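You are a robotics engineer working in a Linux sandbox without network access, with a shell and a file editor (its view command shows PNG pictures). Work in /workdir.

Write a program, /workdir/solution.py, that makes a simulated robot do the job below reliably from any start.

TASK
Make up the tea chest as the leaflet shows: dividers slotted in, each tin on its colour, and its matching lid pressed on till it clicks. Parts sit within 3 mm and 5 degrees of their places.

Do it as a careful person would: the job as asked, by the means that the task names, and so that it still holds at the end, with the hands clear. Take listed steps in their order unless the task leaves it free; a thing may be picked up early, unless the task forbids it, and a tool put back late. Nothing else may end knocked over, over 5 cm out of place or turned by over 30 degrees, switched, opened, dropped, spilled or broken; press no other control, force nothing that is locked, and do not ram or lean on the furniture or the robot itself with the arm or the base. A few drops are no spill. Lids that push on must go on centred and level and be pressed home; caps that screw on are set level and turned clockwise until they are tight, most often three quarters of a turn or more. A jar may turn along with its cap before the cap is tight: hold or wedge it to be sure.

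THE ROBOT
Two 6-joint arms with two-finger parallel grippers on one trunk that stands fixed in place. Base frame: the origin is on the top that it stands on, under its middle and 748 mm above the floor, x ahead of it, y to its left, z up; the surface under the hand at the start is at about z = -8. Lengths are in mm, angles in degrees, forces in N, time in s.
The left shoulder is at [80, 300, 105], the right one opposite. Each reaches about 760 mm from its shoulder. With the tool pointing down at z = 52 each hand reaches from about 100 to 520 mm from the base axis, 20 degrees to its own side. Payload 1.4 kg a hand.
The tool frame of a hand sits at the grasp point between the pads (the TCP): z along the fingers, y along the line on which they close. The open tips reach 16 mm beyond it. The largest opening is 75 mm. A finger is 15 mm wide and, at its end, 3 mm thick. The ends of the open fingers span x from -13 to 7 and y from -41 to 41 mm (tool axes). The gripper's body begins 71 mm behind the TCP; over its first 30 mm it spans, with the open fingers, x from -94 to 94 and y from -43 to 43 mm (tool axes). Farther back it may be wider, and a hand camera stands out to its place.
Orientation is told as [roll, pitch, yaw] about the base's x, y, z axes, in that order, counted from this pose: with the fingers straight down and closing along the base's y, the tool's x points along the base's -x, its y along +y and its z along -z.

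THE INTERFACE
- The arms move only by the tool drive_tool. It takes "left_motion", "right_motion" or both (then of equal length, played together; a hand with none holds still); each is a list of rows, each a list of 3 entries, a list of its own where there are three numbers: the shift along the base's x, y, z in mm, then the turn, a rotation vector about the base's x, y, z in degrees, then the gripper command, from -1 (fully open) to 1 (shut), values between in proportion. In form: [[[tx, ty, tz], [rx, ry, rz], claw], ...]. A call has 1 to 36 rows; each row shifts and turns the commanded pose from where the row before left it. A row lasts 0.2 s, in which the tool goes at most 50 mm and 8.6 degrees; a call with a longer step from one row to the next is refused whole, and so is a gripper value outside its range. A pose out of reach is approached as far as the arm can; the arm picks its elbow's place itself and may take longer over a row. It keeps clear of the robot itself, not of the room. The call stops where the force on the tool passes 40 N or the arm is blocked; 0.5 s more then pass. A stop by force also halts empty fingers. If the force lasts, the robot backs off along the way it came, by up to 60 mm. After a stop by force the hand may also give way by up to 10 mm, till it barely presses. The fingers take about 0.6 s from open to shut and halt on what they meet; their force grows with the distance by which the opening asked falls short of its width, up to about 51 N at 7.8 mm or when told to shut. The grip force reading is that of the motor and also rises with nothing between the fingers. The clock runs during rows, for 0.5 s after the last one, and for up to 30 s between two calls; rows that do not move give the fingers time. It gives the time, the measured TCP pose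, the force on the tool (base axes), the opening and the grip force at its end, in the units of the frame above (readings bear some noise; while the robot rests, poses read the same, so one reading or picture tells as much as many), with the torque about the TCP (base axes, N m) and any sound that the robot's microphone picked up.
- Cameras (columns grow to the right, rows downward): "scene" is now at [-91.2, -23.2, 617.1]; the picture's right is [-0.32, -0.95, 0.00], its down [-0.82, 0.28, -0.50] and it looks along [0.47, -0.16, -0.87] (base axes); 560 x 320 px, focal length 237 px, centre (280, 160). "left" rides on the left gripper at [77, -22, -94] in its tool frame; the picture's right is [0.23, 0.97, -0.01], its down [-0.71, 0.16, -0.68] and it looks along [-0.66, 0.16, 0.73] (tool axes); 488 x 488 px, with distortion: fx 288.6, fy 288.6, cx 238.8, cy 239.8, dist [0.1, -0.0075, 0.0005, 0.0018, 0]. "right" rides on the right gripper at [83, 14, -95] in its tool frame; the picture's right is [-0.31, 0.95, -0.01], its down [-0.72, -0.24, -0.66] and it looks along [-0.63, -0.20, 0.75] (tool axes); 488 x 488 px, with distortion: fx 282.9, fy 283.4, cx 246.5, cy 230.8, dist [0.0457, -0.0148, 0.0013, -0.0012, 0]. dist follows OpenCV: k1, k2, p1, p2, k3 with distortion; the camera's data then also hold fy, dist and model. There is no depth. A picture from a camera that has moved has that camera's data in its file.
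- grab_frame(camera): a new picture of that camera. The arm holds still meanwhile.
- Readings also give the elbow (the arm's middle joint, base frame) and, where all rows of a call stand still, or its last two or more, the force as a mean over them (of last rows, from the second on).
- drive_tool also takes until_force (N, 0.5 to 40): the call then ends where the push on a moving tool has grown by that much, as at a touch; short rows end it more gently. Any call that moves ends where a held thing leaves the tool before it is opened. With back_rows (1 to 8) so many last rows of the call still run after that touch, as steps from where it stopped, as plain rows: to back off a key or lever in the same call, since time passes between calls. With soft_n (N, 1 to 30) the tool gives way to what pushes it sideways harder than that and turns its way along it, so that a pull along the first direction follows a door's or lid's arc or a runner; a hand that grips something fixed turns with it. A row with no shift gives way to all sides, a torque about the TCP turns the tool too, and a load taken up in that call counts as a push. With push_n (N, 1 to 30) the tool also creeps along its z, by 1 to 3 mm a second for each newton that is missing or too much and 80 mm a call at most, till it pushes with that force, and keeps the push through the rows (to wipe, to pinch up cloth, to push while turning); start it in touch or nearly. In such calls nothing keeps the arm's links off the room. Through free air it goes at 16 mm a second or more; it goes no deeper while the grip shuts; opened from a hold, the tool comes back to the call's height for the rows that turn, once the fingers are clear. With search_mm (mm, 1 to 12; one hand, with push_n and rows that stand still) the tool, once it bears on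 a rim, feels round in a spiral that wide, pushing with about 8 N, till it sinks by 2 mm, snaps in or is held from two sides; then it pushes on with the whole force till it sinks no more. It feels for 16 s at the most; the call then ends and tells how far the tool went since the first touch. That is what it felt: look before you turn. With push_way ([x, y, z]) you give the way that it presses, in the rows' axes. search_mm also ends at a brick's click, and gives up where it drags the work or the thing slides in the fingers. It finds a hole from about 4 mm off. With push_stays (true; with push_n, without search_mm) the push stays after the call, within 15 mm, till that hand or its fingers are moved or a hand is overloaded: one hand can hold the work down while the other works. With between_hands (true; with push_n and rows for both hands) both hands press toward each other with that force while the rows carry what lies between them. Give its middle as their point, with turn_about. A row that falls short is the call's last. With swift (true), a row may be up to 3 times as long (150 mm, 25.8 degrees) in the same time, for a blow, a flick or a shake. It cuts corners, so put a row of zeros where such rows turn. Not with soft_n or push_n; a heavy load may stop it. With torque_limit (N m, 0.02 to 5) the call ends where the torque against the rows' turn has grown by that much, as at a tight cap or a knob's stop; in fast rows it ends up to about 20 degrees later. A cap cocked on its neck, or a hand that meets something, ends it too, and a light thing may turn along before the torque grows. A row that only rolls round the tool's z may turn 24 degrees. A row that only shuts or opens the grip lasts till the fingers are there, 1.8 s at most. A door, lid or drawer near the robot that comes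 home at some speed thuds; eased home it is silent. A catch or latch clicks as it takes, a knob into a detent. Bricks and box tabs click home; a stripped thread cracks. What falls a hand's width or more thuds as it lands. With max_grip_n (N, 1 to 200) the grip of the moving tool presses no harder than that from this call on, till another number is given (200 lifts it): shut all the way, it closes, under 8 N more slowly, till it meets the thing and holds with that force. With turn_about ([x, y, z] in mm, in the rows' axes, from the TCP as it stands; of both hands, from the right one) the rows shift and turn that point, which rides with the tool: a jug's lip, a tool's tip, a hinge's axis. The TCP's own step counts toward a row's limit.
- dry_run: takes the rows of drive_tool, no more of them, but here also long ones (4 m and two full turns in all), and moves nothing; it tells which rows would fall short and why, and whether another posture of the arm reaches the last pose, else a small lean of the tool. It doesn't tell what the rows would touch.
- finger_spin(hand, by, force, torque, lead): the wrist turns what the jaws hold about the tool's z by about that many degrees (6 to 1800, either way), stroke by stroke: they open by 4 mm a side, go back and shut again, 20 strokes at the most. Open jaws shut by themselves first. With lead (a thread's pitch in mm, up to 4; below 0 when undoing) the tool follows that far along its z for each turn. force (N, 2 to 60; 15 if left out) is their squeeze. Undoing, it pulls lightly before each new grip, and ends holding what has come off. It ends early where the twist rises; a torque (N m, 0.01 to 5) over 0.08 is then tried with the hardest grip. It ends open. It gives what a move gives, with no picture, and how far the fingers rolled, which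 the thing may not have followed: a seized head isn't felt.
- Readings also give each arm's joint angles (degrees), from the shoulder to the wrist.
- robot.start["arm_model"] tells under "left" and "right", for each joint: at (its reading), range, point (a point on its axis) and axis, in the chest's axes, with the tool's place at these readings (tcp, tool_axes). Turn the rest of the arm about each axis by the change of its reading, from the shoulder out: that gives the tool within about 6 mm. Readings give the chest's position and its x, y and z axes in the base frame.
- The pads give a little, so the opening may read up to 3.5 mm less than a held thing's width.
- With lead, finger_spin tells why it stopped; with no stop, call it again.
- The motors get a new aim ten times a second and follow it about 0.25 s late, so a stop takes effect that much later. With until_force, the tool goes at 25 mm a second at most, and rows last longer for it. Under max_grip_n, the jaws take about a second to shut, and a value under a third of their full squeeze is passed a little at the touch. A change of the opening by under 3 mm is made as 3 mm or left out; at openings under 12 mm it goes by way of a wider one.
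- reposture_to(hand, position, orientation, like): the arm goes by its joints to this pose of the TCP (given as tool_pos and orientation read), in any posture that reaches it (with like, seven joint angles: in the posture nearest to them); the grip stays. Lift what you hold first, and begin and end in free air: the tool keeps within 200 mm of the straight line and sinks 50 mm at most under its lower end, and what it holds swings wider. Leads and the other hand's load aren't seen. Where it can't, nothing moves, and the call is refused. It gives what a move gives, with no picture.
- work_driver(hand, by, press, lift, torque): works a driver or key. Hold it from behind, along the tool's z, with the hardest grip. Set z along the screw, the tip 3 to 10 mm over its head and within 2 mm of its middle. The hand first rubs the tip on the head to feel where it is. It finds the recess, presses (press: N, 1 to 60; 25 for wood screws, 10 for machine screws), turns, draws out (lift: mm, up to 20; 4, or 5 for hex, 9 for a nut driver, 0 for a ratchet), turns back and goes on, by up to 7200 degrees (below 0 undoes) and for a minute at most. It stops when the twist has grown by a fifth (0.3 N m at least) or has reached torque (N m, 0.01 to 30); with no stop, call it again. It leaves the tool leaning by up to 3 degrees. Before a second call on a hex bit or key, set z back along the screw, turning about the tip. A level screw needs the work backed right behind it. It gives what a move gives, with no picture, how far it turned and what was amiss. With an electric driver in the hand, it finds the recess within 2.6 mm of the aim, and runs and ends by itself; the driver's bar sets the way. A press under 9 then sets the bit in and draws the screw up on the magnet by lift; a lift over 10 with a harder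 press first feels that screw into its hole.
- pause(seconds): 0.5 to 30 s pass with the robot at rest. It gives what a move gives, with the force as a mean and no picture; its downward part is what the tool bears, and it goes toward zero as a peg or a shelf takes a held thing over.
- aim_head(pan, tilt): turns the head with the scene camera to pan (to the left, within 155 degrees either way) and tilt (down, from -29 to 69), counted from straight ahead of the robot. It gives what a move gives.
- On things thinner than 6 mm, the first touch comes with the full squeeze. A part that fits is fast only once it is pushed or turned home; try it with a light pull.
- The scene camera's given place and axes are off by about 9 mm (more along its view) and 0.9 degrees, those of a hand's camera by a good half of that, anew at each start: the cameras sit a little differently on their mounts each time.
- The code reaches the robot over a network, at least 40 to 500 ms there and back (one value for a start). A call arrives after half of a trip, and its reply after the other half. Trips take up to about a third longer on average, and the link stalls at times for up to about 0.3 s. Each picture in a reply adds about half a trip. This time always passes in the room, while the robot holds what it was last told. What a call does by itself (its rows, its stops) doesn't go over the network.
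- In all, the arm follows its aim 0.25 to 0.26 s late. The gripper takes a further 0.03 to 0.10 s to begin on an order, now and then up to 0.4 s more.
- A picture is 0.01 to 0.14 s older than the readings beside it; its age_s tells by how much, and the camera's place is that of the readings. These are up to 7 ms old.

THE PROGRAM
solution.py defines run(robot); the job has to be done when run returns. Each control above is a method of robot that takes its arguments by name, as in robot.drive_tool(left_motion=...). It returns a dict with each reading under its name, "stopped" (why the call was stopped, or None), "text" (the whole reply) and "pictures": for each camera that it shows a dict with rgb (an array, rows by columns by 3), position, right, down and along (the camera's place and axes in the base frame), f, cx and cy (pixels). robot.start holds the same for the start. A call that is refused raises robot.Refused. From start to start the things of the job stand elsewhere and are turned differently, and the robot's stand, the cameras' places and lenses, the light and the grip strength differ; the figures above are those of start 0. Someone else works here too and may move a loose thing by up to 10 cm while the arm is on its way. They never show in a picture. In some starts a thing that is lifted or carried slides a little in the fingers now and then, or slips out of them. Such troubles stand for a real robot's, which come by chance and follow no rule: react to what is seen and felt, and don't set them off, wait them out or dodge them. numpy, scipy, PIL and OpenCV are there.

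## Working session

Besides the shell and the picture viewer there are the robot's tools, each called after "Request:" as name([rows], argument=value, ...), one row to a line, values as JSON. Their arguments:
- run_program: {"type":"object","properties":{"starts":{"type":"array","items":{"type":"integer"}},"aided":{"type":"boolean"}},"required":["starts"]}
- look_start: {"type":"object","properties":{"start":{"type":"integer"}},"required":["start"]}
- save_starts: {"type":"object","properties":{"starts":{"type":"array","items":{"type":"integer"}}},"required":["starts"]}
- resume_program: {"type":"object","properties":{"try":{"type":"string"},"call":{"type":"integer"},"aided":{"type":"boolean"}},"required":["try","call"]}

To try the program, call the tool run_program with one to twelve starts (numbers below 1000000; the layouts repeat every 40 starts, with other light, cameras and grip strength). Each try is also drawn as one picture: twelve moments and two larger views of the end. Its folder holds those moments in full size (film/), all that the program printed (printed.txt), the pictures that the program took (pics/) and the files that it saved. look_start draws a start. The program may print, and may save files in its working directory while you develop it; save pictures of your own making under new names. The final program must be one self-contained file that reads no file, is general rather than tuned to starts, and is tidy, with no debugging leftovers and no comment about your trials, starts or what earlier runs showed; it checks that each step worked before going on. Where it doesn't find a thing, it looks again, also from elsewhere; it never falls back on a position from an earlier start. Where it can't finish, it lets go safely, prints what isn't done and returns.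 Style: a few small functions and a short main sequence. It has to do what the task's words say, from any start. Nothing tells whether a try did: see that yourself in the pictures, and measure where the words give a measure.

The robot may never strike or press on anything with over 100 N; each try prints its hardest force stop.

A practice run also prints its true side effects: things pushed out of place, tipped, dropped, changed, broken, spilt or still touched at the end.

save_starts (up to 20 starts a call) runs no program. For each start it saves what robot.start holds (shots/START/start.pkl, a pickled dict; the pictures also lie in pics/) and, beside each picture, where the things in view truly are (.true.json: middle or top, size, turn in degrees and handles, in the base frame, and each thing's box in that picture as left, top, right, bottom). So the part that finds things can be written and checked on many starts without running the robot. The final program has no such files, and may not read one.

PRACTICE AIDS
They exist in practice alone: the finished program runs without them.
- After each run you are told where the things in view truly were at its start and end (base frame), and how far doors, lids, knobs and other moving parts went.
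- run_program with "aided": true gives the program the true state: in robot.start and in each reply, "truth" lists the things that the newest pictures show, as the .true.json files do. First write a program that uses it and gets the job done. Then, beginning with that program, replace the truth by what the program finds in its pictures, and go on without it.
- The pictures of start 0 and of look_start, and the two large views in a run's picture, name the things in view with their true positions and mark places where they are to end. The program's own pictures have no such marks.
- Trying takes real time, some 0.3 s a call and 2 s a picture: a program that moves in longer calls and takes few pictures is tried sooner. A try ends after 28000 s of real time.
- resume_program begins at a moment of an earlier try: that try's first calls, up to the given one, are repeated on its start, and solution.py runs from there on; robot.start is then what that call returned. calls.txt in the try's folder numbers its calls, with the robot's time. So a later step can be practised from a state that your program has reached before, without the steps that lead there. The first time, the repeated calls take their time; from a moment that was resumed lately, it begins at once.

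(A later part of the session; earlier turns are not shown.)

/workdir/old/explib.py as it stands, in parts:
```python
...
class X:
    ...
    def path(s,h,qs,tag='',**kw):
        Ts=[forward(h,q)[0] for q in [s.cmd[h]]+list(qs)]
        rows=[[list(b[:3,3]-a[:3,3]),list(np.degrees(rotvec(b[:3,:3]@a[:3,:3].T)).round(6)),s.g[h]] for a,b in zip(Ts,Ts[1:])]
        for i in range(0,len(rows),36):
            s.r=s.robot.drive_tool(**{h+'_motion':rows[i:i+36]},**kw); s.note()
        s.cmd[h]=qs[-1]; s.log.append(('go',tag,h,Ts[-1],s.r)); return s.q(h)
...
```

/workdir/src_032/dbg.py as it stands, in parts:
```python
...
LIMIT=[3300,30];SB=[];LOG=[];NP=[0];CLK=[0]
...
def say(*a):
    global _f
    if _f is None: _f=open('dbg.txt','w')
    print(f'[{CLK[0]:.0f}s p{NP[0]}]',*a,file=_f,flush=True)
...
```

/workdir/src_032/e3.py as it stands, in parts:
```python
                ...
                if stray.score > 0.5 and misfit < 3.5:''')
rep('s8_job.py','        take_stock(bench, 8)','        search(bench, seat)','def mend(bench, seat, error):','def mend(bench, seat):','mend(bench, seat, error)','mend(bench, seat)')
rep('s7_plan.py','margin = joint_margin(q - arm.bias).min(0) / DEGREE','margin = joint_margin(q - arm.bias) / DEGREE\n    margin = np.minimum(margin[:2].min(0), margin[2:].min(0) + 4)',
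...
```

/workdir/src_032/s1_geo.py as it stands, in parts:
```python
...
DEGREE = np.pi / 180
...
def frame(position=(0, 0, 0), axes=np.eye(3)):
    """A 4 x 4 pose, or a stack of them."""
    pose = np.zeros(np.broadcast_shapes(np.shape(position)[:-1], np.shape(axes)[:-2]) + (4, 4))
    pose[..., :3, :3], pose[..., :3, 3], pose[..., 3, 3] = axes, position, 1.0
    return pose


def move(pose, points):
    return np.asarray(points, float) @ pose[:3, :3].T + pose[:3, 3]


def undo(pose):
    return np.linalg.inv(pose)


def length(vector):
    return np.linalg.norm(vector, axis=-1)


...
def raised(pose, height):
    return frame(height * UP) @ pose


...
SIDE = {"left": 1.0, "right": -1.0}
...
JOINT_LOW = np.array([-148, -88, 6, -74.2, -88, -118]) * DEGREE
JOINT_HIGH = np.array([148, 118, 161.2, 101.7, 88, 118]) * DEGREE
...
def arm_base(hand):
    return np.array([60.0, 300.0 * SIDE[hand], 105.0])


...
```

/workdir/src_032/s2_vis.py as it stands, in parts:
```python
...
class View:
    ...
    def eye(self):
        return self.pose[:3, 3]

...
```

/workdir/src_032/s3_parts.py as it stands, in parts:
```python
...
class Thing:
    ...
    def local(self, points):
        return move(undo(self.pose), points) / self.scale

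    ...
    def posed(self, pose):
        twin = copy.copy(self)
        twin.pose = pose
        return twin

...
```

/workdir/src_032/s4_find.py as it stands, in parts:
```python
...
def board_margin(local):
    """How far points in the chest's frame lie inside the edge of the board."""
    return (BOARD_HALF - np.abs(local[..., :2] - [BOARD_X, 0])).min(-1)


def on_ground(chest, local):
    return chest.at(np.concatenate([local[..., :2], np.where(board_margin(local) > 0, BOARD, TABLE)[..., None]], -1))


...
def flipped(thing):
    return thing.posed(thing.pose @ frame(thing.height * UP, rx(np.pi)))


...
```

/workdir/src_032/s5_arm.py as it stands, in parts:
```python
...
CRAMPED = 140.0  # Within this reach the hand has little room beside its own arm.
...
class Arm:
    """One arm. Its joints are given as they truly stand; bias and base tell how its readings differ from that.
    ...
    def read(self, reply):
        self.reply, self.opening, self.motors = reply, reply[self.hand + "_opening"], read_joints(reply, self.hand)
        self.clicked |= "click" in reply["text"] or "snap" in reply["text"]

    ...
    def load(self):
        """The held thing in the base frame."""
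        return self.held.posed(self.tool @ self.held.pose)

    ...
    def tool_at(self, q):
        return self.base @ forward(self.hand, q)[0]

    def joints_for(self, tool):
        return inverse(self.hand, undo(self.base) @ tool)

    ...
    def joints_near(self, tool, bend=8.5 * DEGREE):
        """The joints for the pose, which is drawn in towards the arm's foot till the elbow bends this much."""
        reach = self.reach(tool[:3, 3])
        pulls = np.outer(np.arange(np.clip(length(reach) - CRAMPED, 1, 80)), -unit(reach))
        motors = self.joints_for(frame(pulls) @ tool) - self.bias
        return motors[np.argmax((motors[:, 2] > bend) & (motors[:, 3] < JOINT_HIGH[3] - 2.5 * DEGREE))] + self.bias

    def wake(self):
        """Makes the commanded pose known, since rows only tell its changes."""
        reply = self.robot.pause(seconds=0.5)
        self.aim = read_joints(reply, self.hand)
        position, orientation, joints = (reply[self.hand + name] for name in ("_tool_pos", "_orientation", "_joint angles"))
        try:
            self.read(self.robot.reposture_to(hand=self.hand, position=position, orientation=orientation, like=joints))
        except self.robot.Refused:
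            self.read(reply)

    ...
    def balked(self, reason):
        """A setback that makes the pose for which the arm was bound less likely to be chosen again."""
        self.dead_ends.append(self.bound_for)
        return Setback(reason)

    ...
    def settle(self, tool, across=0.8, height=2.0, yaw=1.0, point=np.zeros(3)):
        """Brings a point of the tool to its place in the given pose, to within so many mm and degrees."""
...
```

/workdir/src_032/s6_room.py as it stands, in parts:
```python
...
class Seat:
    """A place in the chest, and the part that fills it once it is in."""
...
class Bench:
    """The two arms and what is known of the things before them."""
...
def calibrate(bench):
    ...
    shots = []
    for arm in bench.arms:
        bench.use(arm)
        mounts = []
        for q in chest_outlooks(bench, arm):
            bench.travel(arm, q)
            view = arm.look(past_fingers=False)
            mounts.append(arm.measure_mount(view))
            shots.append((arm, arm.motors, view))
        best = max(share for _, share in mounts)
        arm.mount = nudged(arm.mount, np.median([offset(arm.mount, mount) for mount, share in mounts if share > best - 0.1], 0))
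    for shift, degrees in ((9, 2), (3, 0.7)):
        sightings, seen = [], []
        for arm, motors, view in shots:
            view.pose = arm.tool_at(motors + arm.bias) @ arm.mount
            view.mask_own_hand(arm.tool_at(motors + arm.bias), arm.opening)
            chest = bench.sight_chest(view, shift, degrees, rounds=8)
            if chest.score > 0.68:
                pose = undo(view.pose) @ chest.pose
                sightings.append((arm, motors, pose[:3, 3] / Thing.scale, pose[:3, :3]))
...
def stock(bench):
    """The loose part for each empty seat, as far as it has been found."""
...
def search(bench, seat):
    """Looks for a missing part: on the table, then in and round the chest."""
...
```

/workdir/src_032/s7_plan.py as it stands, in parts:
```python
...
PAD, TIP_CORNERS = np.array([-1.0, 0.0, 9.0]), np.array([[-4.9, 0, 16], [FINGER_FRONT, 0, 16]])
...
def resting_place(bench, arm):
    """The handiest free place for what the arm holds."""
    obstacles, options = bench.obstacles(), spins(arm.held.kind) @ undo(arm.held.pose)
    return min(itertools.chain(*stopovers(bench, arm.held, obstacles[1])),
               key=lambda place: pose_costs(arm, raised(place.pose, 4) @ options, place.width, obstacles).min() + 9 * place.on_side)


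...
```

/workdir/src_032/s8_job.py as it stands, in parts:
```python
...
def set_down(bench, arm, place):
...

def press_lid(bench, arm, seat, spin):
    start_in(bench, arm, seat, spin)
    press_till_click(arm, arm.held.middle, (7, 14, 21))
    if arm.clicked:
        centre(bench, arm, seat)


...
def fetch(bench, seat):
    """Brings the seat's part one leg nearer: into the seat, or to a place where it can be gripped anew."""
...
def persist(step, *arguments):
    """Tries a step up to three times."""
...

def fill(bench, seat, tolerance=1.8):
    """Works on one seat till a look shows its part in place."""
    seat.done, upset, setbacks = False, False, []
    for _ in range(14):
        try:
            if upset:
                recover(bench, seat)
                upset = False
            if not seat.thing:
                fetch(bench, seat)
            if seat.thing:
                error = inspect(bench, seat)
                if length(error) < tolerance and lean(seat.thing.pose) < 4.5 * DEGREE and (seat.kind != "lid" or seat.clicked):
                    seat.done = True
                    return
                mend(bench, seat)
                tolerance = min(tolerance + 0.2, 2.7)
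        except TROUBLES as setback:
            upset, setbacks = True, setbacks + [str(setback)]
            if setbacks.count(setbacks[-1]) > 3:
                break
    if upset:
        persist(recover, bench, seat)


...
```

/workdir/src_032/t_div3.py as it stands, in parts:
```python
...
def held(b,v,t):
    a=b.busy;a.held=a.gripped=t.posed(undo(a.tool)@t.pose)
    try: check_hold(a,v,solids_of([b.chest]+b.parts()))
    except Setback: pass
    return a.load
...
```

```bash
cd /workdir/src; export OMP_NUM_THREADS=1; cat dev.py | head -40; sed -n '1,62p' s3_parts.py; sed -n '88,100p' s4_find.py; python - <<'E'
import ast,glob
for f in sorted(glob.glob('s[1-9]_*.py')):
    s=open(f).read()
    for n in ast.walk(ast.parse(s)):
        if isinstance(n,(ast.FunctionDef,ast.ClassDef)) and n.name in ('best_guess','refine','doubt_of','joints_near','mask_own_hand','read_colour'): print('#',f,n.lineno);print(ast.get_source_segment(s,n))
E
sed -n '17,54p' s5_arm.py
```

```text
from s3_parts import *
from plot import *
import pickle,glob
np.set_printoptions(precision=2,suppress=True,linewidth=200)
def draw(view,edgesets,sc=1.5,flip=True,text='',box=None,size=None):
    im=(255*view.rgb[...,::-1]**0.75).astype(np.uint8)
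    b=cv2.morphologyEx(np.uint8(view.usable>0.5),cv2.MORPH_GRADIENT,np.ones((2,2)))>0; im[b]=(im[b]*.5+[127,0,0])
    o=np.zeros(2)
    if box is not None:
        c,h=box; h=int(h); o=np.round(np.array(c)-h).astype(int); sc=size/(2*h)
        im=cv2.warpAffine(im,np.float32([[1,0,-o[0]],[0,1,-o[1]]]),(2*h,2*h)); im=cv2.resize(im,(size,size),interpolation=cv2.INTER_CUBIC)
    else: im=cv2.resize(im,None,fx=sc,fy=sc,interpolation=cv2.INTER_CUBIC)
    for k,e in enumerate(edgesets):
        if len(e)==0: continue
        for p in ((view.project(e[:,:3])-o+.5)*sc-.5).clip(-99,9999): cv2.circle(im,(int(p[0]*8),int(p[1]*8)),5,[(0,255,0),(0,0,255),(255,255,0),(255,0,255)][k%4],-1,cv2.LINE_AA,3)
    if flip: im=np.ascontiguousarray(im[::-1,::-1])
    for i,t in enumerate(text.split('\n')): cv2.putText(im,t,(4,14+15*i),0,.45,(0,255,255),1,cv2.LINE_AA)
    return im

import json
def truth(s):
    T={}
    for f in glob.glob(f'/workdir/shots/{s}/pics/*.true.json'):
        for t in json.load(open(f))['things']: T[(t['name'],tuple(t['centre']))]=t
    return list(T.values())

from PIL import Image
def load_view(run,n):
    d=f'/workdir/runs/{run}';L=LOGS.setdefault(run,None) or pickle.load(open(d+'/log.pkl','rb'));LOGS[run]=L
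    _,_,h,i=[l for l in L if l[0]=='look' and l[1]==n][0]
    f=sorted(glob.glob(d+'/pics/*_*.png'),key=lambda x:int(x.split('/')[-1].split('_')[0]));f=[x for x in f if not x.split('/')[-1].startswith('000')][n-1]
    p=json.load(open(f[:-4]+'.json'));p['rgb']=np.array(Image.open(f).convert('RGB'));v=View(p);v.pose=i['pose'];v.grey=i['grey'];v.info=i;v.hand=h
    Thing.scale=i['scale'];v.mask_own_hand(i['tool'],i['opening']);return v
LOGS={}
def log(run):
    if not LOGS.get(run): LOGS[run]=pickle.load(open(f'/workdir/runs/{run}/log.pkl','rb'))
    return LOGS[run]
KIND={'long divider':'long','short divider':'short'}
def kind_of(t): return KIND.get(t['name']) or ('lid' if t['name'].endswith('tin lid') else 'tin' if t['name'].endswith('tea tin') else None)
def truth_at(run,n):
from s2_vis import *  #DEV


# ---------------------------------------------------------------- the kit
# Sizes are nominal; Thing.scale holds the measured size of this kit. The chest's frame lies in the middle of its
# floor, x to the back and y to the left. A part's frame lies in the middle of its foot, x along a divider.

PITCH, INNER_X, INNER_Y, WALL, RIM = 57.0, 54.9, 111.9, 7.05, 31.8
BOARD, TABLE, BOARD_X, BOARD_HALF = -6.0, -16.2, -54.0, (156.0, 368.0)
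DIVIDER_HALF, DIVIDER_HEIGHT, DIVIDER_THICK = {"long": 110.6, "short": 53.6}, 37.8, 4.7
TIN_RADIUS, TIN_BODY, TIN_HEIGHT, NECK_RADIUS, MOUTH_RADIUS = 21.1, 47.4, 56.6, 19.9, 18.6
LID_RADIUS, LID_HEIGHT, LID_SEAT = 21.3, 12.4, 47.9
CELLS = [(x * PITCH, y * PITCH) for x in (0.5, -0.5) for y in (-1.5, -0.5, 0.5, 1.5)]
DOTS = [np.array([x + 5.12, y, 0.0]) for x, y in CELLS]
CHEST_HULL = block((-INNER_X - WALL, -INNER_Y - WALL, BOARD), (INNER_X + WALL, INNER_Y + WALL, RIM))
RACK_FEET = [(-111, side * 79) for side in (1, -1)] + [(-159, y + side * 31) for y in (-138, 0, 138) for side in (1, -1)]


def chest_shape():
    outer_x, outer_y = INNER_X + WALL, INNER_Y + WALL
    solids = [block((-INNER_X, -INNER_Y, BOARD), (INNER_X, INNER_Y, 0))]
    edges = [oblong(INNER_X, INNER_Y, 0, sign=-1), oblong(INNER_X, INNER_Y, RIM), oblong(outer_x, outer_y, RIM),
             oblong(outer_x, outer_y, BOARD, 6.0, sign=1)]
    edges += [ring(dot, 12.18, 24) for dot in DOTS]
    for side in (1, -1):
        solids += [block((side * INNER_X, -outer_y, BOARD), (side * outer_x, outer_y, RIM)),
                   block((-outer_x, side * INNER_Y, BOARD), (outer_x, side * outer_y, RIM)),
                   block((-6.8, side * (INNER_Y - 4.8), 0), (6.8, side * (INNER_Y + 1), RIM + 0.2))]
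        solids += [block((side * (INNER_X - 4.8), y - 6.8, 0), (side * (INNER_X + 1), y + 6.8, RIM + 0.2))
                   for y in (-PITCH, 0, PITCH)]
        edges += [line((side * outer_x, y, BOARD), (side * outer_x, y, RIM)) for y in (outer_y, -outer_y)]
    return solids, np.vstack(edges)


def divider_shape(kind):
    end, top, half = DIVIDER_HALF[kind], DIVIDER_HEIGHT, DIVIDER_THICK / 2
    notch = [(-4.3, 0), (-2.8, 4), (-2.8, top / 2), (2.8, top / 2), (2.8, 4), (4.3, 0)]
    cuts, cut_side = ((-PITCH, 0, PITCH), top) if kind == "long" else ((0,), 0.0)
    face = [(-end, top), (-end, 0)] + [(cut + x, z) for cut in cuts for x, z in notch] + [(end, 0), (end, top)]
    face = [(x, abs(cut_side - z)) for x, z in face]
    edges = [loop([(x, y, z) for x, z in face]) for y in (half, -half)]
    corners = [(x, np.clip(z, 1.1, top - 0.4)) for x, z in face if abs(x) == end or z == top]
    edges += [line((x, -half, z), (x, half, z), 1.0) for x, z in corners]
    limits = [-end] + [cut + side * 2.8 for cut in cuts for side in (-1, 1)] + [end]
    solids = [block((a, -half, 0), (b, half, top)) for a, b in zip(limits[::2], limits[1::2])]
    return solids + [block((-end, -half, top - cut_side), (end, half, top / 2))], np.vstack(edges)


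def tin_shape():
    edges = [ring(0 * UP, TIN_RADIUS), ring(LID_SEAT * UP, NECK_RADIUS + 0.3), ring(TIN_HEIGHT * UP, MOUTH_RADIUS, 80, 1)]
    return [drum(TIN_RADIUS, 0, TIN_BODY), drum(NECK_RADIUS, 0, TIN_HEIGHT)], np.vstack(edges)


def lid_shape():
    return [drum(LID_RADIUS, 0, LID_HEIGHT)], np.vstack([ring(z * UP, LID_RADIUS, 72) for z in (0, LID_HEIGHT)])


SHAPES = {"chest": chest_shape(), "long": divider_shape("long"), "short": divider_shape("short"),
          "tin": tin_shape(), "lid": lid_shape()}
ROUND = {"tin": (TIN_RADIUS, 0, TIN_BODY), "lid": (LID_RADIUS, 0, LID_HEIGHT)}
HEIGHT = {"chest": RIM, "long": DIVIDER_HEIGHT, "short": DIVIDER_HEIGHT, "tin": TIN_HEIGHT, "lid": LID_HEIGHT}



def flipped(thing):
    return thing.posed(thing.pose @ frame(thing.height * UP, rx(np.pi)))


def paint_match(view, tin):
    """How much more the colour changes at the ends of the tin's painted body than from one end of it to the other."""
    lab = sample(view.lab, view.project(tin_band(tin, view.eye, np.array([-2.5, 2.5, TIN_BODY - 2.5, TIN_BODY + 3]))))
    foot, body, neck = np.median(length(np.diff(lab, axis=0)), 1)
    return (neck + 0.3 * min(foot, neck)) / (body + 3)


# s2_vis.py 132
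def best_guess(view, edges, shifts, state, extent):
    """Searches about the state, this many standard deviations wide, for the best match of all edges at once."""
    spread = extent * length(shifts)
    reach = int(np.clip(3 * np.percentile(spread, 80), 5, 70))
    _, strength, usable = edge_peaks(view, edges, reach)
    guesses = RANDOM.normal(size=(2500, len(state))) * np.linspace(0, 1.4, 2500)[:, None] ** 0.6 * extent
    for width in np.geomspace(np.clip(np.median(spread) / 3, 1.0, 5.0), 0.9, 6):
        kernel = np.exp(-0.5 * (np.arange(-int(5 * width), int(5 * width) + 1) / 2 / width) ** 2)
        padded = np.pad(strength ** (2 * width), ((0, 0), (len(kernel) // 2,) * 2))
        table = np.max([k * padded[:, i:i + strength.shape[1]] for i, k in enumerate(kernel)], 0)
        table = np.pad((table - table.mean(1, keepdims=True)) * usable, ((0, 0), (1, 1)))
        cells = np.clip(2 * (guesses @ shifts.T + reach) + 1.5, 0, table.shape[1] - 1).astype(int)
        score = table[np.arange(len(edges)), cells].mean(1) - 0.004 * ((state + guesses) ** 2).sum(1)
        best = guesses[np.argsort(-score)[:40]]
        blur = np.linalg.cholesky(undo(shifts.T @ shifts / len(edges) / (0.6 * width) ** 2 + 3 * np.eye(len(state))))
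        guesses = np.vstack([best, np.repeat(best, 25, 0) + RANDOM.normal(size=(1000, len(state))) @ blur.T])
    return state + best[0]
# s2_vis.py 151
def refine(view, outline, pose, doubt, state):
    """Draws the model's edges to the nearest ones in the picture; gives the state and the share of edges found."""
    for width in (1.8, 1.3, 1.0, 0.8, 0.7):
        now = nudged(pose, doubt @ state)
        edges = outline(now)
        edges = edges[view.shows(edges[:, :3])]
        if len(edges) < 12:
            return state, 0.0
        place, strength, _ = edge_peaks(view, edges, int(2.5 * width) + 1)
        pull = strength * np.exp(-0.5 * (place / width) ** 2)
        error, weight = place[np.arange(len(edges)), pull.argmax(1)], pull.max(1)
        shifts = edge_shifts(view, edges, now[:3, 3]) @ doubt
        weighted = shifts.T * weight / width ** 2
        state = state + np.linalg.solve(weighted @ shifts + np.eye(len(state)), weighted @ error - state)
    return state, np.maximum(weight, 0.35 * sample(view.glare, view.project(edges[:, :3]))).mean() - 0.002 * state @ state
# s2_vis.py 186
def doubt_of(shift, degrees, lever=np.zeros(3), axes=np.eye(3)):
    """Twists for unknown shifts along the axes and turns about them; lever leads from the pivot to the model."""
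    twists = np.kron(np.eye(2), axes)
    twists[:3, 3:] = np.cross(axes.T, lever).T
    return twists * np.r_[np.ones(3) * shift, np.ones(3) * degrees * DEGREE]
# s2_vis.py 49
def mask_own_hand(self, tool, opening):
        sections = [[(x, opening / 2 + y, z) for x in (back, FINGER_FRONT) for y in (0, thickness)]
                    for z, back, thickness in np.vstack([FINGER, [-85, -95, 27]])]
        parts = [np.array(a + b) * [1, side, 1] for a, b in zip(sections, sections[1:]) for side in (1, -1)]
        parts.append(np.array(list(itertools.product((-95, 6), (-55, 55), (-66, -140)))))
        covered = np.max([self.hull(move(tool, part)) for part in parts], 0)
        self.usable *= 1 - cv2.dilate(covered, np.ones((7, 7), np.uint8))
# s4_find.py 74
def read_colour(view, thing, screens=()):
    """Adds what this picture tells of the thing's colour. Seen at a grazing angle, the paint fades."""
    along = unit(thing.local(view.eye) - HEIGHT[thing.kind] / 2 * UP)[2]
    if thing.kind == "tin":
        points = tin_band(thing, view.eye, np.array([7, 39, 41.5, 44])).reshape(-1, 3)
        fade, upward = np.clip(4 * abs(along) - 3, 0, 1) ** 1.5, 0.75 * np.sin(lean(thing.pose))
    else:
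        points = thing.at(lattice(*[np.linspace(-11, 11, 4)] * 2, [LID_HEIGHT * (along > 0)]))
        fade, upward = np.clip(1.2 - 2 * abs(along), 0, 1), 1.0
    shown = view.shows(points) & ~hidden(view.eye, points, screens, 1.5)
    if thing.kind in ROUND and shown.sum() > 5:
        weight = (1.02 - fade) ** 2 * shown.mean() * 250 / length(view.eye - thing.middle)
        misfits = colour_misfits(view, points[shown], fade, upward)
        thing.readings = thing.readings + np.r_[misfits, 1] * weight
# s5_arm.py 62
def joints_near(self, tool, bend=8.5 * DEGREE):
        """The joints for the pose, which is drawn in towards the arm's foot till the elbow bends this much."""
        reach = self.reach(tool[:3, 3])
        pulls = np.outer(np.arange(np.clip(length(reach) - CRAMPED, 1, 80)), -unit(reach))
        motors = self.joints_for(frame(pulls) @ tool) - self.bias
        return motors[np.argmax((motors[:, 2] > bend) & (motors[:, 3] < JOINT_HIGH[3] - 2.5 * DEGREE))] + self.bias
    short pulses need, one for each way, are learnt as the arm moves."""

    def __init__(self, robot, hand):
        self.robot, self.hand = robot, hand
        self.bias, self.base = np.zeros(6), np.eye(4)
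        self.mount = undo(read_pose(robot.start, hand)) @ View(robot.start["pictures"][hand]).pose
        self.grey = np.full(3, 0.5)
        self.leads, self.kicks = np.array([-FRICTION, FRICTION]), np.array([FRICTION, FRICTION]) * 1.4
        self.claw, self.held, self.gripped, self.clicked = -1.0, None, None, False
        self.bound_for, self.dead_ends = np.eye(4), []
        self.read(robot.start)
        self.aim = self.motors

    def read(self, reply):
        self.reply, self.opening, self.motors = reply, reply[self.hand + "_opening"], read_joints(reply, self.hand)
        self.clicked |= "click" in reply["text"] or "snap" in reply["text"]

    @property
    def q(self):
        return self.motors + self.bias

    @property
    def tool(self):
        return self.tool_at(self.q)

    @property
    def load(self):
        """The held thing in the base frame."""
        return self.held.posed(self.tool @ self.held.pose)

    @property
    def slack(self):
        """The aim at which no joint pulls against its friction."""
        return self.motors + self.leads.mean(0)

    def tool_at(self, q):
        return self.base @ forward(self.hand, q)[0]
```

```bash
cd /workdir/src; export OMP_NUM_THREADS=1; cat > t_901.py <<'E'
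from s8_job import *
import json
np.set_printoptions(precision=1,suppress=True)
d='/workdir/runs/034_start901/pics/'
M=frame([83,14,-95],Rotation.from_matrix(np.array([[-.31,.95,-.01],[-.72,-.24,-.66],[-.63,-.2,.75]]).T).as_matrix())
print('high',JOINT_HIGH/DEGREE,'cramped',CRAMPED)
for n in(995,1004,1009,1019):
    j=json.load(open(d+f'{n}_right.json'));T=frame(j['position'],np.array([j['right'],j['down'],j['along']]).T)@undo(M)
    a=Arm.__new__(Arm);a.hand='right';a.base=np.eye(4);a.bias=np.zeros(6);a.motors=np.zeros(6)
    print(n,move(T,PAD),a.joints_for(T)/DEGREE)
E
python t_901.py; python - <<'E'
import glob,re,numpy as np
R=[]
for f in glob.glob('/workdir/runs/0[23][189]_start*/dbg.txt'):
    if not re.search('/0(28|29|31)_',f): continue
    L=open(f).read().split('\n')
    for i,l in enumerate(L):
        m=re.search(r'settle (\d+) \[(.*)\]',l)
        if m and any('fit chest' in x for x in L[max(i-5,0):i]) and 'fit' in L[i-1]:
            v=np.array(m.group(2).split(),float);R.append((np.hypot(*v[:2]),f[14:26],l[:90]))
R.sort(reverse=True);print(len(R));[print(*r[1:]) for r in R[:8]]
E
cat far.py; cat drop.py | head -40; cd ../runs; python - <<'E'
import pickle, cv2, numpy as np, os
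out=pickle.load(open('/tmp/legs.pkl','rb'))
L=[(s,f) for s,n in((901,28),(988,12)) for o,l in out[s][5:] if not o and len(l)==n for f,_ in l]
T=[]
for s,f in L:
    t=cv2.resize(cv2.imread(f[:-4]+'png'),(160,160),interpolation=cv2.INTER_AREA); cv2.putText(t,f'{s}:'+os.path.basename(f)[:-5],(2,12),0,.4,(0,255,255),1); T.append(t)
cv2.imwrite('/tmp/p901.png',np.vstack([np.hstack(T[i:i+10]) for i in range(0,len(T),10)]))
E
```

```text
high [148.  118.  161.2 101.7  88.  118. ] cramped 140.0
995 [ 414.7 -115.7   74.5] [26.2 27.9 64.6 76.9 -4.3 -6. ]
1004 [ 416.1 -115.7   81. ] [26.2 29.3 61.1 80.  -4.2 -6. ]
1009 [ 375.5 -135.9   83.1] [26.1 34.6 54.4 96.6 -4.4 -6.4]
1019 [ 373.9 -137.9   67.4] [25.9 37.2 54.6 96.6 -4.4 -6.4]
2079
028_start100 [657s p74]   settle 3 [ -2.7   2.5 -13.8   1.2   1.   -0.1]
028_start85/ [843s p97]   settle 3 [-2.5  1.8 -7.3  0.6  1.   0.1]
028_start100 [1063s p112]   settle 8 [-1.6  2.6 -7.3  0.1  0.5  0.1]
028_start100 [1074s p114]   settle 6 [-2.2  1.6 -5.5  0.6  0.9 -0. ]
031_start115 [551s p59]   settle 6 [-2.2  1.2 -7.2  0.2  0.4 -0.2]
029_start103 [1705s p198]   settle 3 [-1.7 -1.6 -5.9 -0.5  1.3  0. ]
028_start90/ [1854s p219]   settle 3 [-0.1 -2.1 -8.1 -1.   0.5 -0.1]
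028_start95/ [1408s p142]   settle 3 [-1.9  0.5 -5.2  0.4  0.5  0. ]
from dbg import *  #DEV
def _run(robot):
    bench = Bench(robot)
    persist(calibrate, bench)
    persist(take_stock, bench, 28)
    far=[s for s,t in stock(bench).items() if min(length(t.middle-arm_base(h)) for h in SIDE)>610]
    for seat in far:
        for k in range(8):
            try: fetch(bench,seat)
            except KeyError: print('held',seat.name,k);break
            except Setback as e: print(e);recover(bench,seat)
def put_in(bench,arm,seat):
    set_down(bench,arm,resting_place(bench,arm));raise KeyError
from dbg import *  #DEV
LIMIT[:]=[5200,45];DROPPED=set()
@wrap(None,'line_up')
def _drop(f,b,arm,seat,*a):
    k=b.seats.index(seat)
    if seat not in DROPPED and k in(4,6,7,9,10,13,18):
        DROPPED.add(seat);g=np.random.default_rng(int(abs(b.chest.pose[1,3])*10)+k);d=np.r_[g.uniform(-22,22,2),0]
        arm.slide(frame(d)@arm.tool);arm.set_jaws(62);arm.slide(raised(arm.tool,45));arm.set_jaws(0);say('PLAN DROP',seat.name,d.round());raise Setback('dropped on purpose')
    return f(b,arm,seat,*a)
```

View /tmp/p901.png

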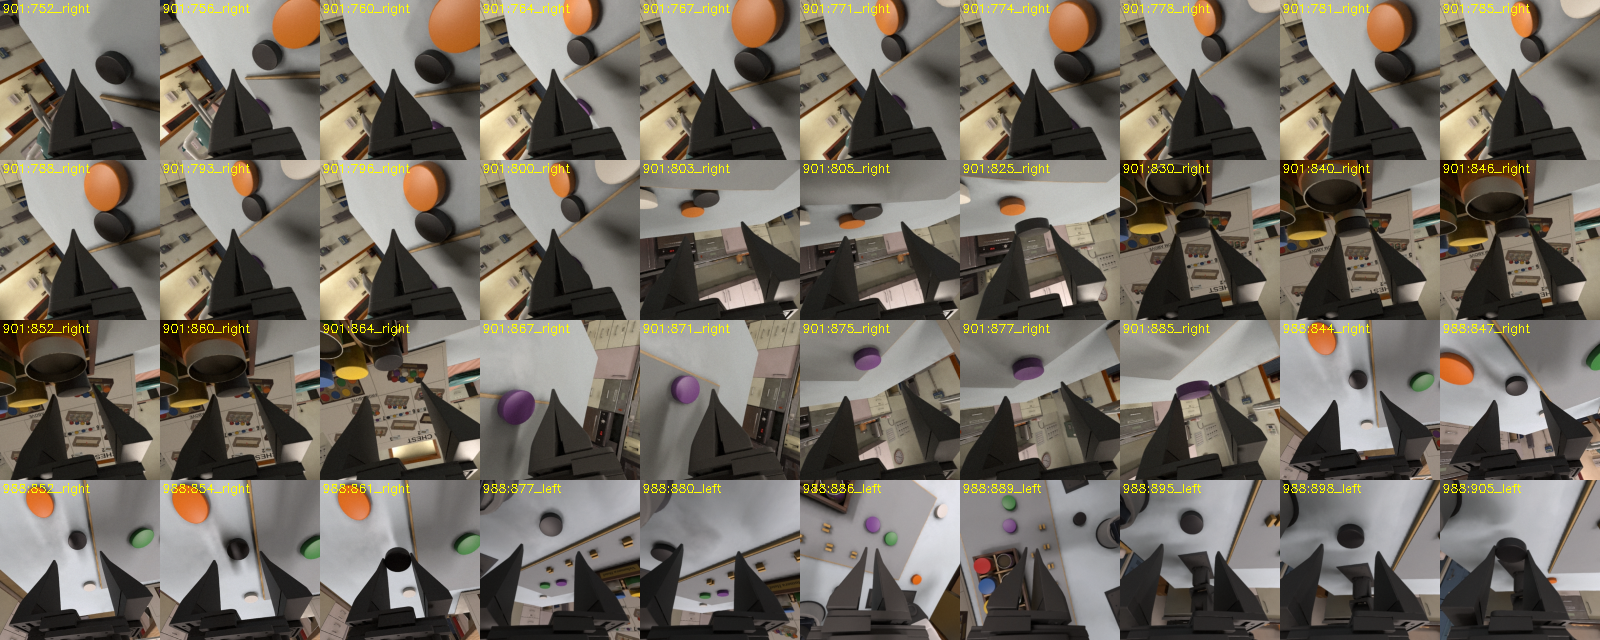

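```bash
cd /workdir/src; export OMP_NUM_THREADS=1; python - <<'E'
def sub(f,a,b):
    s=open(f).read(); assert s.count(a)==1,(f,a,s.count(a)); open(f,'w').write(s.replace(a,b))
sub('s5_arm.py','''    def wake(self):''','''    def reaches(self, tool):
        motors = np.clip(self.joints_near(tool) - self.bias, JOINT_LOW, JOINT_HIGH)
        return length((self.tool_at(motors + self.bias) - tool)[:3, 3]) < 4.5

    def wake(self):''')
sub('s8_job.py','''arm.motors
        arm.settle(raised(tool, height), 0.45''','''arm.motors
        if not arm.reaches(raised(tool, height)):
            raise arm.balked("the arm cannot hold it level over its seat")
        arm.settle(raised(tool, height), 0.45''')
sub('s8_job.py','''def press_lid(bench, arm, seat, spin):
''','''def press_lid(bench, arm, seat, spin):
    seat.below.jostled = True
''')
sub('s8_job.py','''    seat.done, upset, setbacks = False, False, []''','''    seat.done, seat.jostled, upset, setbacks = False, False, False, []''')
sub('s8_job.py','''            if not seat.thing:
                fetch(bench, seat)''','''            if not seat.thing and is_ready(bench, seat.below):
                fetch(bench, seat)''')
sub('s8_job.py','''def fill(bench''','''def is_ready(bench, below):
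    """Whether the seat below, if there is one, holds its part, which is put right first if it may have been pushed."""
    if below and below.jostled:
        fill(bench, below)
    return not below or below.thing


def fill(bench''')
E
sed -n 6,16p s6_room.py; sed -n '/^def edge_peaks/,/^def /p' s2_vis.py; sed -n '/^def ring/,/^def /p' s[12]_*.py
cat > flip.py <<'E'
from dbg import *  #DEV
LIMIT[:]=[2600,30]
def _run(robot):
    bench = Bench(robot)
    persist(calibrate, bench)
    persist(take_stock, bench, 28)
    for seat in [s for s in bench.seats if s.kind=='lid']:
        t=stock(bench).get(seat)
        if not t or min(length(t.middle-arm_base(h)) for h in SIDE)>520: continue
        HOME[0]=t.posed(frame(on_ground(bench.chest,bench.chest.local(t.middle)[None,:2])[0])) if abs(board_margin(bench.chest.local(t.middle)))>26 else None
        t.pose=flipped(t).pose;say('PLAN FLIP',seat.name)
        for again in range(2):
            for k in range(7):
                try: fetch(bench,seat)
                except KeyError: print(seat.name[:3],k,end='; ');break
                except Setback as e: print(e,end='; ');persist(recover,bench,seat)
            say('PLAN FLIPPED' if not again else 'PLAN END',seat.name)
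HOME=[None]
def put_in(bench,arm,seat):
    try: set_down(bench,arm,arm.held.posed(HOME[0].pose) if HOME[0] else resting_place(bench,arm))
    except Setback: set_down(bench,arm,resting_place(bench,arm))
    raise KeyError
E
```

```text
class Seat:
    """A place in the chest, and the part that fills it once it is in."""

    def __init__(self, kind, position, yaw=0.0, colour=None, below=None):
        self.kind, self.position, self.yaw, self.colour, self.below = kind, position, yaw, colour, below
        self.name = f"{COLOURS[colour]} {kind}" if kind in ROUND else f"{kind} divider"
        self.thing, self.outlook, self.done, self.clicked = None, None, False, False

    def goal(self, chest):
        return Thing(self.kind, frame(chest.at(self.position), chest.pose[:3, :3] @ rz(self.yaw)))

def edge_peaks(view, edges, reach):
    """Looks across each edge sample, half a pixel at a time: places and strengths of the colour steps."""
    normal = edge_normals(view, edges)[:, None]
    steps = np.arange(-2 * reach - 2, 2 * reach + 3) / 2
    across = view.project(edges[:, :3])[:, None] + steps[:, None] * normal
    profile = sum(sample(view.lab, across + normal[..., ::-1] * [k, -k]) for k in (-1.2, 0.0, 1.2)) / 3
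    change = profile[:, 2:] - profile[:, :-2]
    slope = length(change) * (change[..., 0] * edges[:, 6:] >= 0)
    before, here, after = slope[:, :-2], slope[:, 1:-1], slope[:, 2:]
    usable = sample(view.usable, across[:, 2:-2]) > 0.99
    strength = here ** 2 / (here ** 2 + 2.0 ** 2) * ((here > before) & (here >= after) & usable)
    place = steps[2:-2] + np.clip(0.25 * (after - before) / np.maximum(2 * here - before - after, 1e-6), -0.25, 0.25)
    return place, strength, usable


def edge_shifts(view, edges, pivot):
def ring(centre, radius, count=56, sign=0):
    angle = np.arange(count) * 2 * np.pi / count
    cos, sin, zero = np.cos(angle), np.sin(angle), np.zeros(count)
    return np.c_[centre + radius * np.c_[cos, sin, zero], -sin, cos, zero, zero + sign]


def flanks(eye, radius, low, high):
```

```bash
cd /workdir/src; export OMP_NUM_THREADS=1; sed -i 's/self.thing, self.outlook, self.done, self.clicked = None, None, False, False/self.thing, self.outlook = None, None\n        self.done = self.clicked = self.jostled = False/' s6_room.py; sed -n '/^def on_ground/,/^def /p' s[1-9]_*.py; python t_mock.py 2>&1 | tail -16
../build.sh s[1-9]_*.py dbg.py flip.py
```

```text
def on_ground(chest, local):
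    return chest.at(np.concatenate([local[..., :2], np.where(board_margin(local) > 0, BOARD, TABLE)[..., None]], -1))


def board_grey(sightings):
lid put_in the arm cannot hold it level over its seat
lid start_in the arm cannot hold it level over its seat
lid centre ok
lid leave ok
lid inspect ok
short put_in ok
short start_in ok
short centre ok
short leave ok
short inspect ok
tin put_in it does not sit well in the fingers
tin start_in it does not sit well in the fingers
tin centre ok
tin leave ok
tin inspect it is not in its seat
2146 ../solution.py
```

Request:
run_program(starts=[161,286,690,856], aided=true)

```text
start 161: the program ran to its end; ended at 1735 s after 756 calls; force stops 0; side effects: none; picture: runs/035_start161/film.png
truly, at the start (base frame, mm): long divider middle [252.0, 116.0, 29.0], turned 89.0 degrees; short divider middle [185.0, 262.0, 29.0], turned -62.0 degrees; short divider middle [189.0, 127.0, 29.0], turned 92.0 degrees; short divider middle [193.0, -9.0, 29.0], turned 92.0 degrees; black tea tin middle [304.0, 327.0, 38.0], turned 104.0 degrees; red tea tin middle [109.0, 487.0, 28.0], turned 167.0 degrees; orange tea tin middle [247.0, 306.0, 38.0], turned -26.0 degrees; green tea tin middle [376.0, 371.0, 38.0], turned 137.0 degrees; black tin lid middle [344.0, -98.0, 16.0], turned 71.0 degrees; yellow tin lid middle [419.0, -122.0, 16.0], turned 163.0 degrees; blue tin lid middle [173.0, -284.0, 6.0], turned -79.0 degrees; red tin lid middle [271.0, -78.0, 16.0], turned 173.0 degrees; orange tin lid middle [258.0, -275.0, 6.0], turned -3.0 degrees; green tin lid middle [145.0, -139.0, 14.0], turned 53.0 degrees; white tin lid middle [401.0, -305.0, 6.0], turned 27.0 degrees; purple tin lid middle [424.0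, -192.0, 16.0], turned -73.0 degrees
truly, at the end (base frame, mm): 
it is no longer where it was; red 2; there is no room for the hand; no grip leads to the seat; red 2; it is no longer where it was; blu 2; blu 0; it is no longer where it was; there is no room for the hand; no grip leads to the seat; there is no room for the hand; no grip leads to the seat; there is no room for the hand; no grip leads to the seat; there is no room for the hand; no grip leads to the seat; there is no room for the hand; no grip leads to the seat; there is no room for the hand; no grip leads to the seat; it is no longer where it was; bla 2; bla 0; the fingers did not get down beside it; there is no room for the hand; pur 3; pur 0; it is no longer where it was; whi 2; whi 0; it is no longer where it was; gre 2; gre 0; it is no longer where it was; ora 3; ora 0; calls 756 pics 121 real 1580 cpu 186 clock 1734.8 setbacks 29

start 286: the program ran to its end; ended at 2146 s after 906 calls; force stops 0; side effects: none; picture: runs/035_start286/film.png
truly, at the start (base frame, mm): long divider middle [275.0, 52.0, 23.0], turned 94.0 degrees; short divider middle [216.0, 186.0, 23.0], turned 94.0 degrees; short divider middle [227.0, 48.0, 23.0], turned 94.0 degrees; short divider middle [254.0, -88.0, 23.0], turned 94.0 degrees; black tea tin middle [458.0, 386.0, 32.0], turned -83.0 degrees; yellow tea tin middle [293.0, 323.0, 32.0], turned 173.0 degrees; blue tea tin middle [285.0, 231.0, 32.0], turned 153.0 degrees; orange tea tin middle [444.0, 264.0, 32.0], turned 41.0 degrees; white tea tin middle [354.0, 298.0, 32.0], turned -12.0 degrees; black tin lid middle [331.0, -377.0, -1.0], turned -175.0 degrees; yellow tin lid middle [466.0, -286.0, 10.0], turned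 42.0 degrees; blue tin lid middle [339.0, -263.0, 10.0], turned -141.0 degrees; red tin lid middle [299.0, -178.0, 10.0], turned 158.0 degrees; orange tin lid middle [482.0, -372.0, -1.0], turned -123.0 degrees; green tin lid middle [192.0, -80.0, 10.0], turned -163.0 degrees; white tin lid middle [492.0, -113.0, 10.0], turned -72.0 degrees
truly, at the end (base frame, mm): short divider middle [254.0, -88.0, 23.0], turned 94.0 degrees; yellow tin lid middle [315.0, -467.0, -1.0], turned -125.0 degrees; red tin lid middle [298.0, -180.0, 10.0], turned 143.0 degrees; orange tin lid middle [116.0, -61.0, -1.0], turned -62.0 degrees; tea chest work board middle [337.0, 57.0, 4.0], turned -86.0 degrees
it is no longer where it was; red 2; red 0; it is no longer where it was; blu 2; blu 0; the fingers did not get down beside it; it is no longer where it was; yel 3; yel 0; the fingers did not get down beside it; it is no longer where it was; there is no room for the hand; no grip leads to the seat; bla 6; bla 0; it is no longer where it was; pur 2; pur 0; it is no longer where it was; whi 2; whi 0; it is no longer where it was; the fingers did not get down beside it; there is no room for the hand; gre 4; gre 0; it is no longer where it was; ora 1; ora 1; calls 906 pics 167 real 2012 cpu 285 clock 2146.4 setbacks 19

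start 690: the program ran to its end; ended at 2229 s after 929 calls; force stops 0; side effects: none; picture: runs/035_start690/film.png
truly, at the start (base frame, mm): long divider middle [264.0, 94.0, 24.0], turned 90.0 degrees; short divider middle [234.0, 232.0, 24.0], turned 91.0 degrees; short divider middle [231.0, 96.0, 24.0], turned 94.0 degrees; short divider middle [202.0, -52.0, 24.0], turned 93.0 degrees; black tea tin middle [387.0, 297.0, 34.0], turned 50.0 degrees; yellow tea tin middle [505.0, 504.0, 23.0], turned -48.0 degrees; blue tea tin middle [457.0, 250.0, 34.0], turned -139.0 degrees; red tea tin middle [267.0, 337.0, 34.0], turned -145.0 degrees; orange tea tin middle [447.0, 425.0, 34.0], turned -39.0 degrees; white tea tin middle [300.0, 289.0, 34.0], turned 74.0 degrees; black tin lid middle [294.0, -139.0, 12.0], turned -72.0 degrees; yellow tin lid middle [303.0, -249.0, 12.0], turned 175.0 degrees; blue tin lid middle [254.0, -272.0, 12.0], turned 81.0 degrees; red tin lid middle [362.0, -170.0, 12.0], turned -79.0 degrees; orange tin lid middle [238.0, -356.0, 1.0], turned -133.0 degrees; green tin lid middle [199.0, -165.0, 12.0], turned 10.0 degrees
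truly, at the end (base frame, mm): black tin lid middle [219.0, 564.0, 1.0], turned 119.0 degrees; yellow tin lid middle [54.0, 600.0, 1.0], turned 92.0 degrees; blue tin lid middle [133.0, 588.0, 1.0], turned -130.0 degrees; orange tin lid middle [76.0, 512.0, 14.0], turned 116.0 degrees; green tin lid middle [77.0, 514.0, 1.0], turned -36.0 degrees; purple tin lid middle [312.0, -419.0, 1.0], turned -120.0 degrees
there is no room for the hand; no grip leads to the seat; red 3; red 0; it is no longer where it was; blu 2; blu 0; the fingers did not get down beside it; the fingers did not get down beside it; the fingers did not get down beside it; it is no longer where it was; yel 6; yel 0; it is no longer where it was; bla 2; bla 0; it is no longer where it was; pur 2; pur 0; the fingers did not get down beside it; it is no longer where it was; whi 3; whi 0; the fingers did not get down beside it; the fingers did not get down beside it; it is no longer where it was; gre 4; the fingers did not get it; the fingers did not get it; there is no room for the hand; the fingers did not get it; there is no room for the hand; the fingers did not get it; the fingers did not get it; it is no longer where it was; ora 2; ora 0; calls 929 pics 148 real 2047 cpu 280 clock 2228.5 setbacks 27

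start 856: the program ran to its end; ended at 1083 s after 519 calls; force stops 0; side effects: wj lid is still touched; picture: runs/035_start856/film.png
truly, at the start (base frame, mm): long divider middle [283.0, 58.0, 25.0], turned -116.0 degrees; short divider middle [262.0, 202.0, 25.0], turned 79.0 degrees; short divider middle [236.0, 67.0, 25.0], turned 79.0 degrees; short divider middle [210.0, -69.0, 25.0], turned 79.0 degrees; black tea tin middle [404.0, 257.0, 35.0], turned 6.0 degrees; blue tea tin middle [365.0, 379.0, 35.0], turned -164.0 degrees; red tea tin middle [462.0, 337.0, 35.0], turned -46.0 degrees; orange tea tin middle [312.0, 412.0, 35.0], turned 26.0 degrees; green tea tin middle [319.0, 228.0, 35.0], turned 49.0 degrees; white tea tin middle [511.0, 264.0, 35.0], turned 95.0 degrees; purple tea tin middle [284.0, 301.0, 35.0], turned 88.0 degrees; black tin lid middle [363.0, -116.0, 13.0], turned 68.0 degrees; yellow tin lid middle [317.0, -259.0, 13.0], turned 98.0 degrees; blue tin lid middle [285.0, -409.0, 2.0], turned 73.0 degrees; red tin lid middle [236.0, -256.0, 13.0], turned -56.0 degrees; orange tin lid middle [360.0, -206.0, 13.0], turned -147.0 degrees
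truly, at the end (base frame, mm): long divider middle [283.0, 58.0, 25.0], turned -116.0 degrees; short divider middle [236.0, 67.0, 25.0], turned 79.0 degrees; short divider middle [210.0, -69.0, 25.0], turned 79.0 degrees; black tin lid middle [335.0, 344.0, 109.0], turned -124.0 degrees; yellow tin lid middle [315.0, -259.0, 13.0], turned 14.0 degrees; blue tin lid middle [284.0, -410.0, 2.0], turned -1.0 degrees; orange tin lid middle [360.0, -206.0, 13.0], turned -147.0 degrees; green tin lid middle [145.0, -134.0, 11.0], turned 75.0 degrees; white tin lid middle [222.0, -340.0, 2.0], turned 90.0 degrees; tea chest work board middle [345.0, 46.0, 7.0], turned -101.0 degrees; tea chest middle [396.0, 36.0, 25.0], turned -101.0 degrees; tea chest leaflet middle [614.0, -6.0, 129.0], turned -101.0 degrees
a pose was out of reach; Setback in <lambda>: a pose was out of reach
Setback in <lambda>: a pose was out of reach
Setback in <lambda>: a pose was out of reach
a pose was out of reach; Setback in <lambda>: a pose was out of reach
Setback in <lambda>: a pose was out of reach
Setback in <lambda>: a pose was out of reach
a pose was out of reach; Setback in <lambda>: a pose was out of reach
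Setback in <lambda>: a pose was out of reach
Setback in <lambda>: a pose was out of reach
a pose was out of reach; Setback in <lambda>: a pose was out of reach
Setback in <lambda>: a pose was out of reach
Setback in <lambda>: a pose was out of reach
a pose was out of reach; Setback in <lambda>: a pose was out of reach
Setback in <lambda>: a pose was out of reach
Setback in <lambda>: a pose was out of reach
it is no longer where it was; red 0; it is no longer where it was; blu 2; blu 0; the fingers did not get down beside it; the fingers did not get down beside it; it is no longer where it was; yel 4; yel 0; it is no longer where it was; bla 2; there is no room for the hand; no grip leads to the seat; ['run:2103', 'fetch:1909', 'put_in:2145', 'set_down:1697', 'travel:1169', 'glide:966', 'follow:955', 'send:922', 'f:2028'] TimeoutError()
calls 518 pics 71 real 1051 cpu 117 clock 1074.9 setbacks 31
```

```bash
cd /workdir; cp final_032.py solution.py; cd runs; python - <<'E'
import cv2,glob,numpy as np
T=[cv2.imread(sorted(glob.glob(f'035_start{s}/film/11_*'))[0]) for s in(161,286,690,856)]
cv2.imwrite('/tmp/e35.png',np.vstack([np.hstack(T[:2]),np.hstack(T[2:])]))
E
```

```text
(no output)
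```

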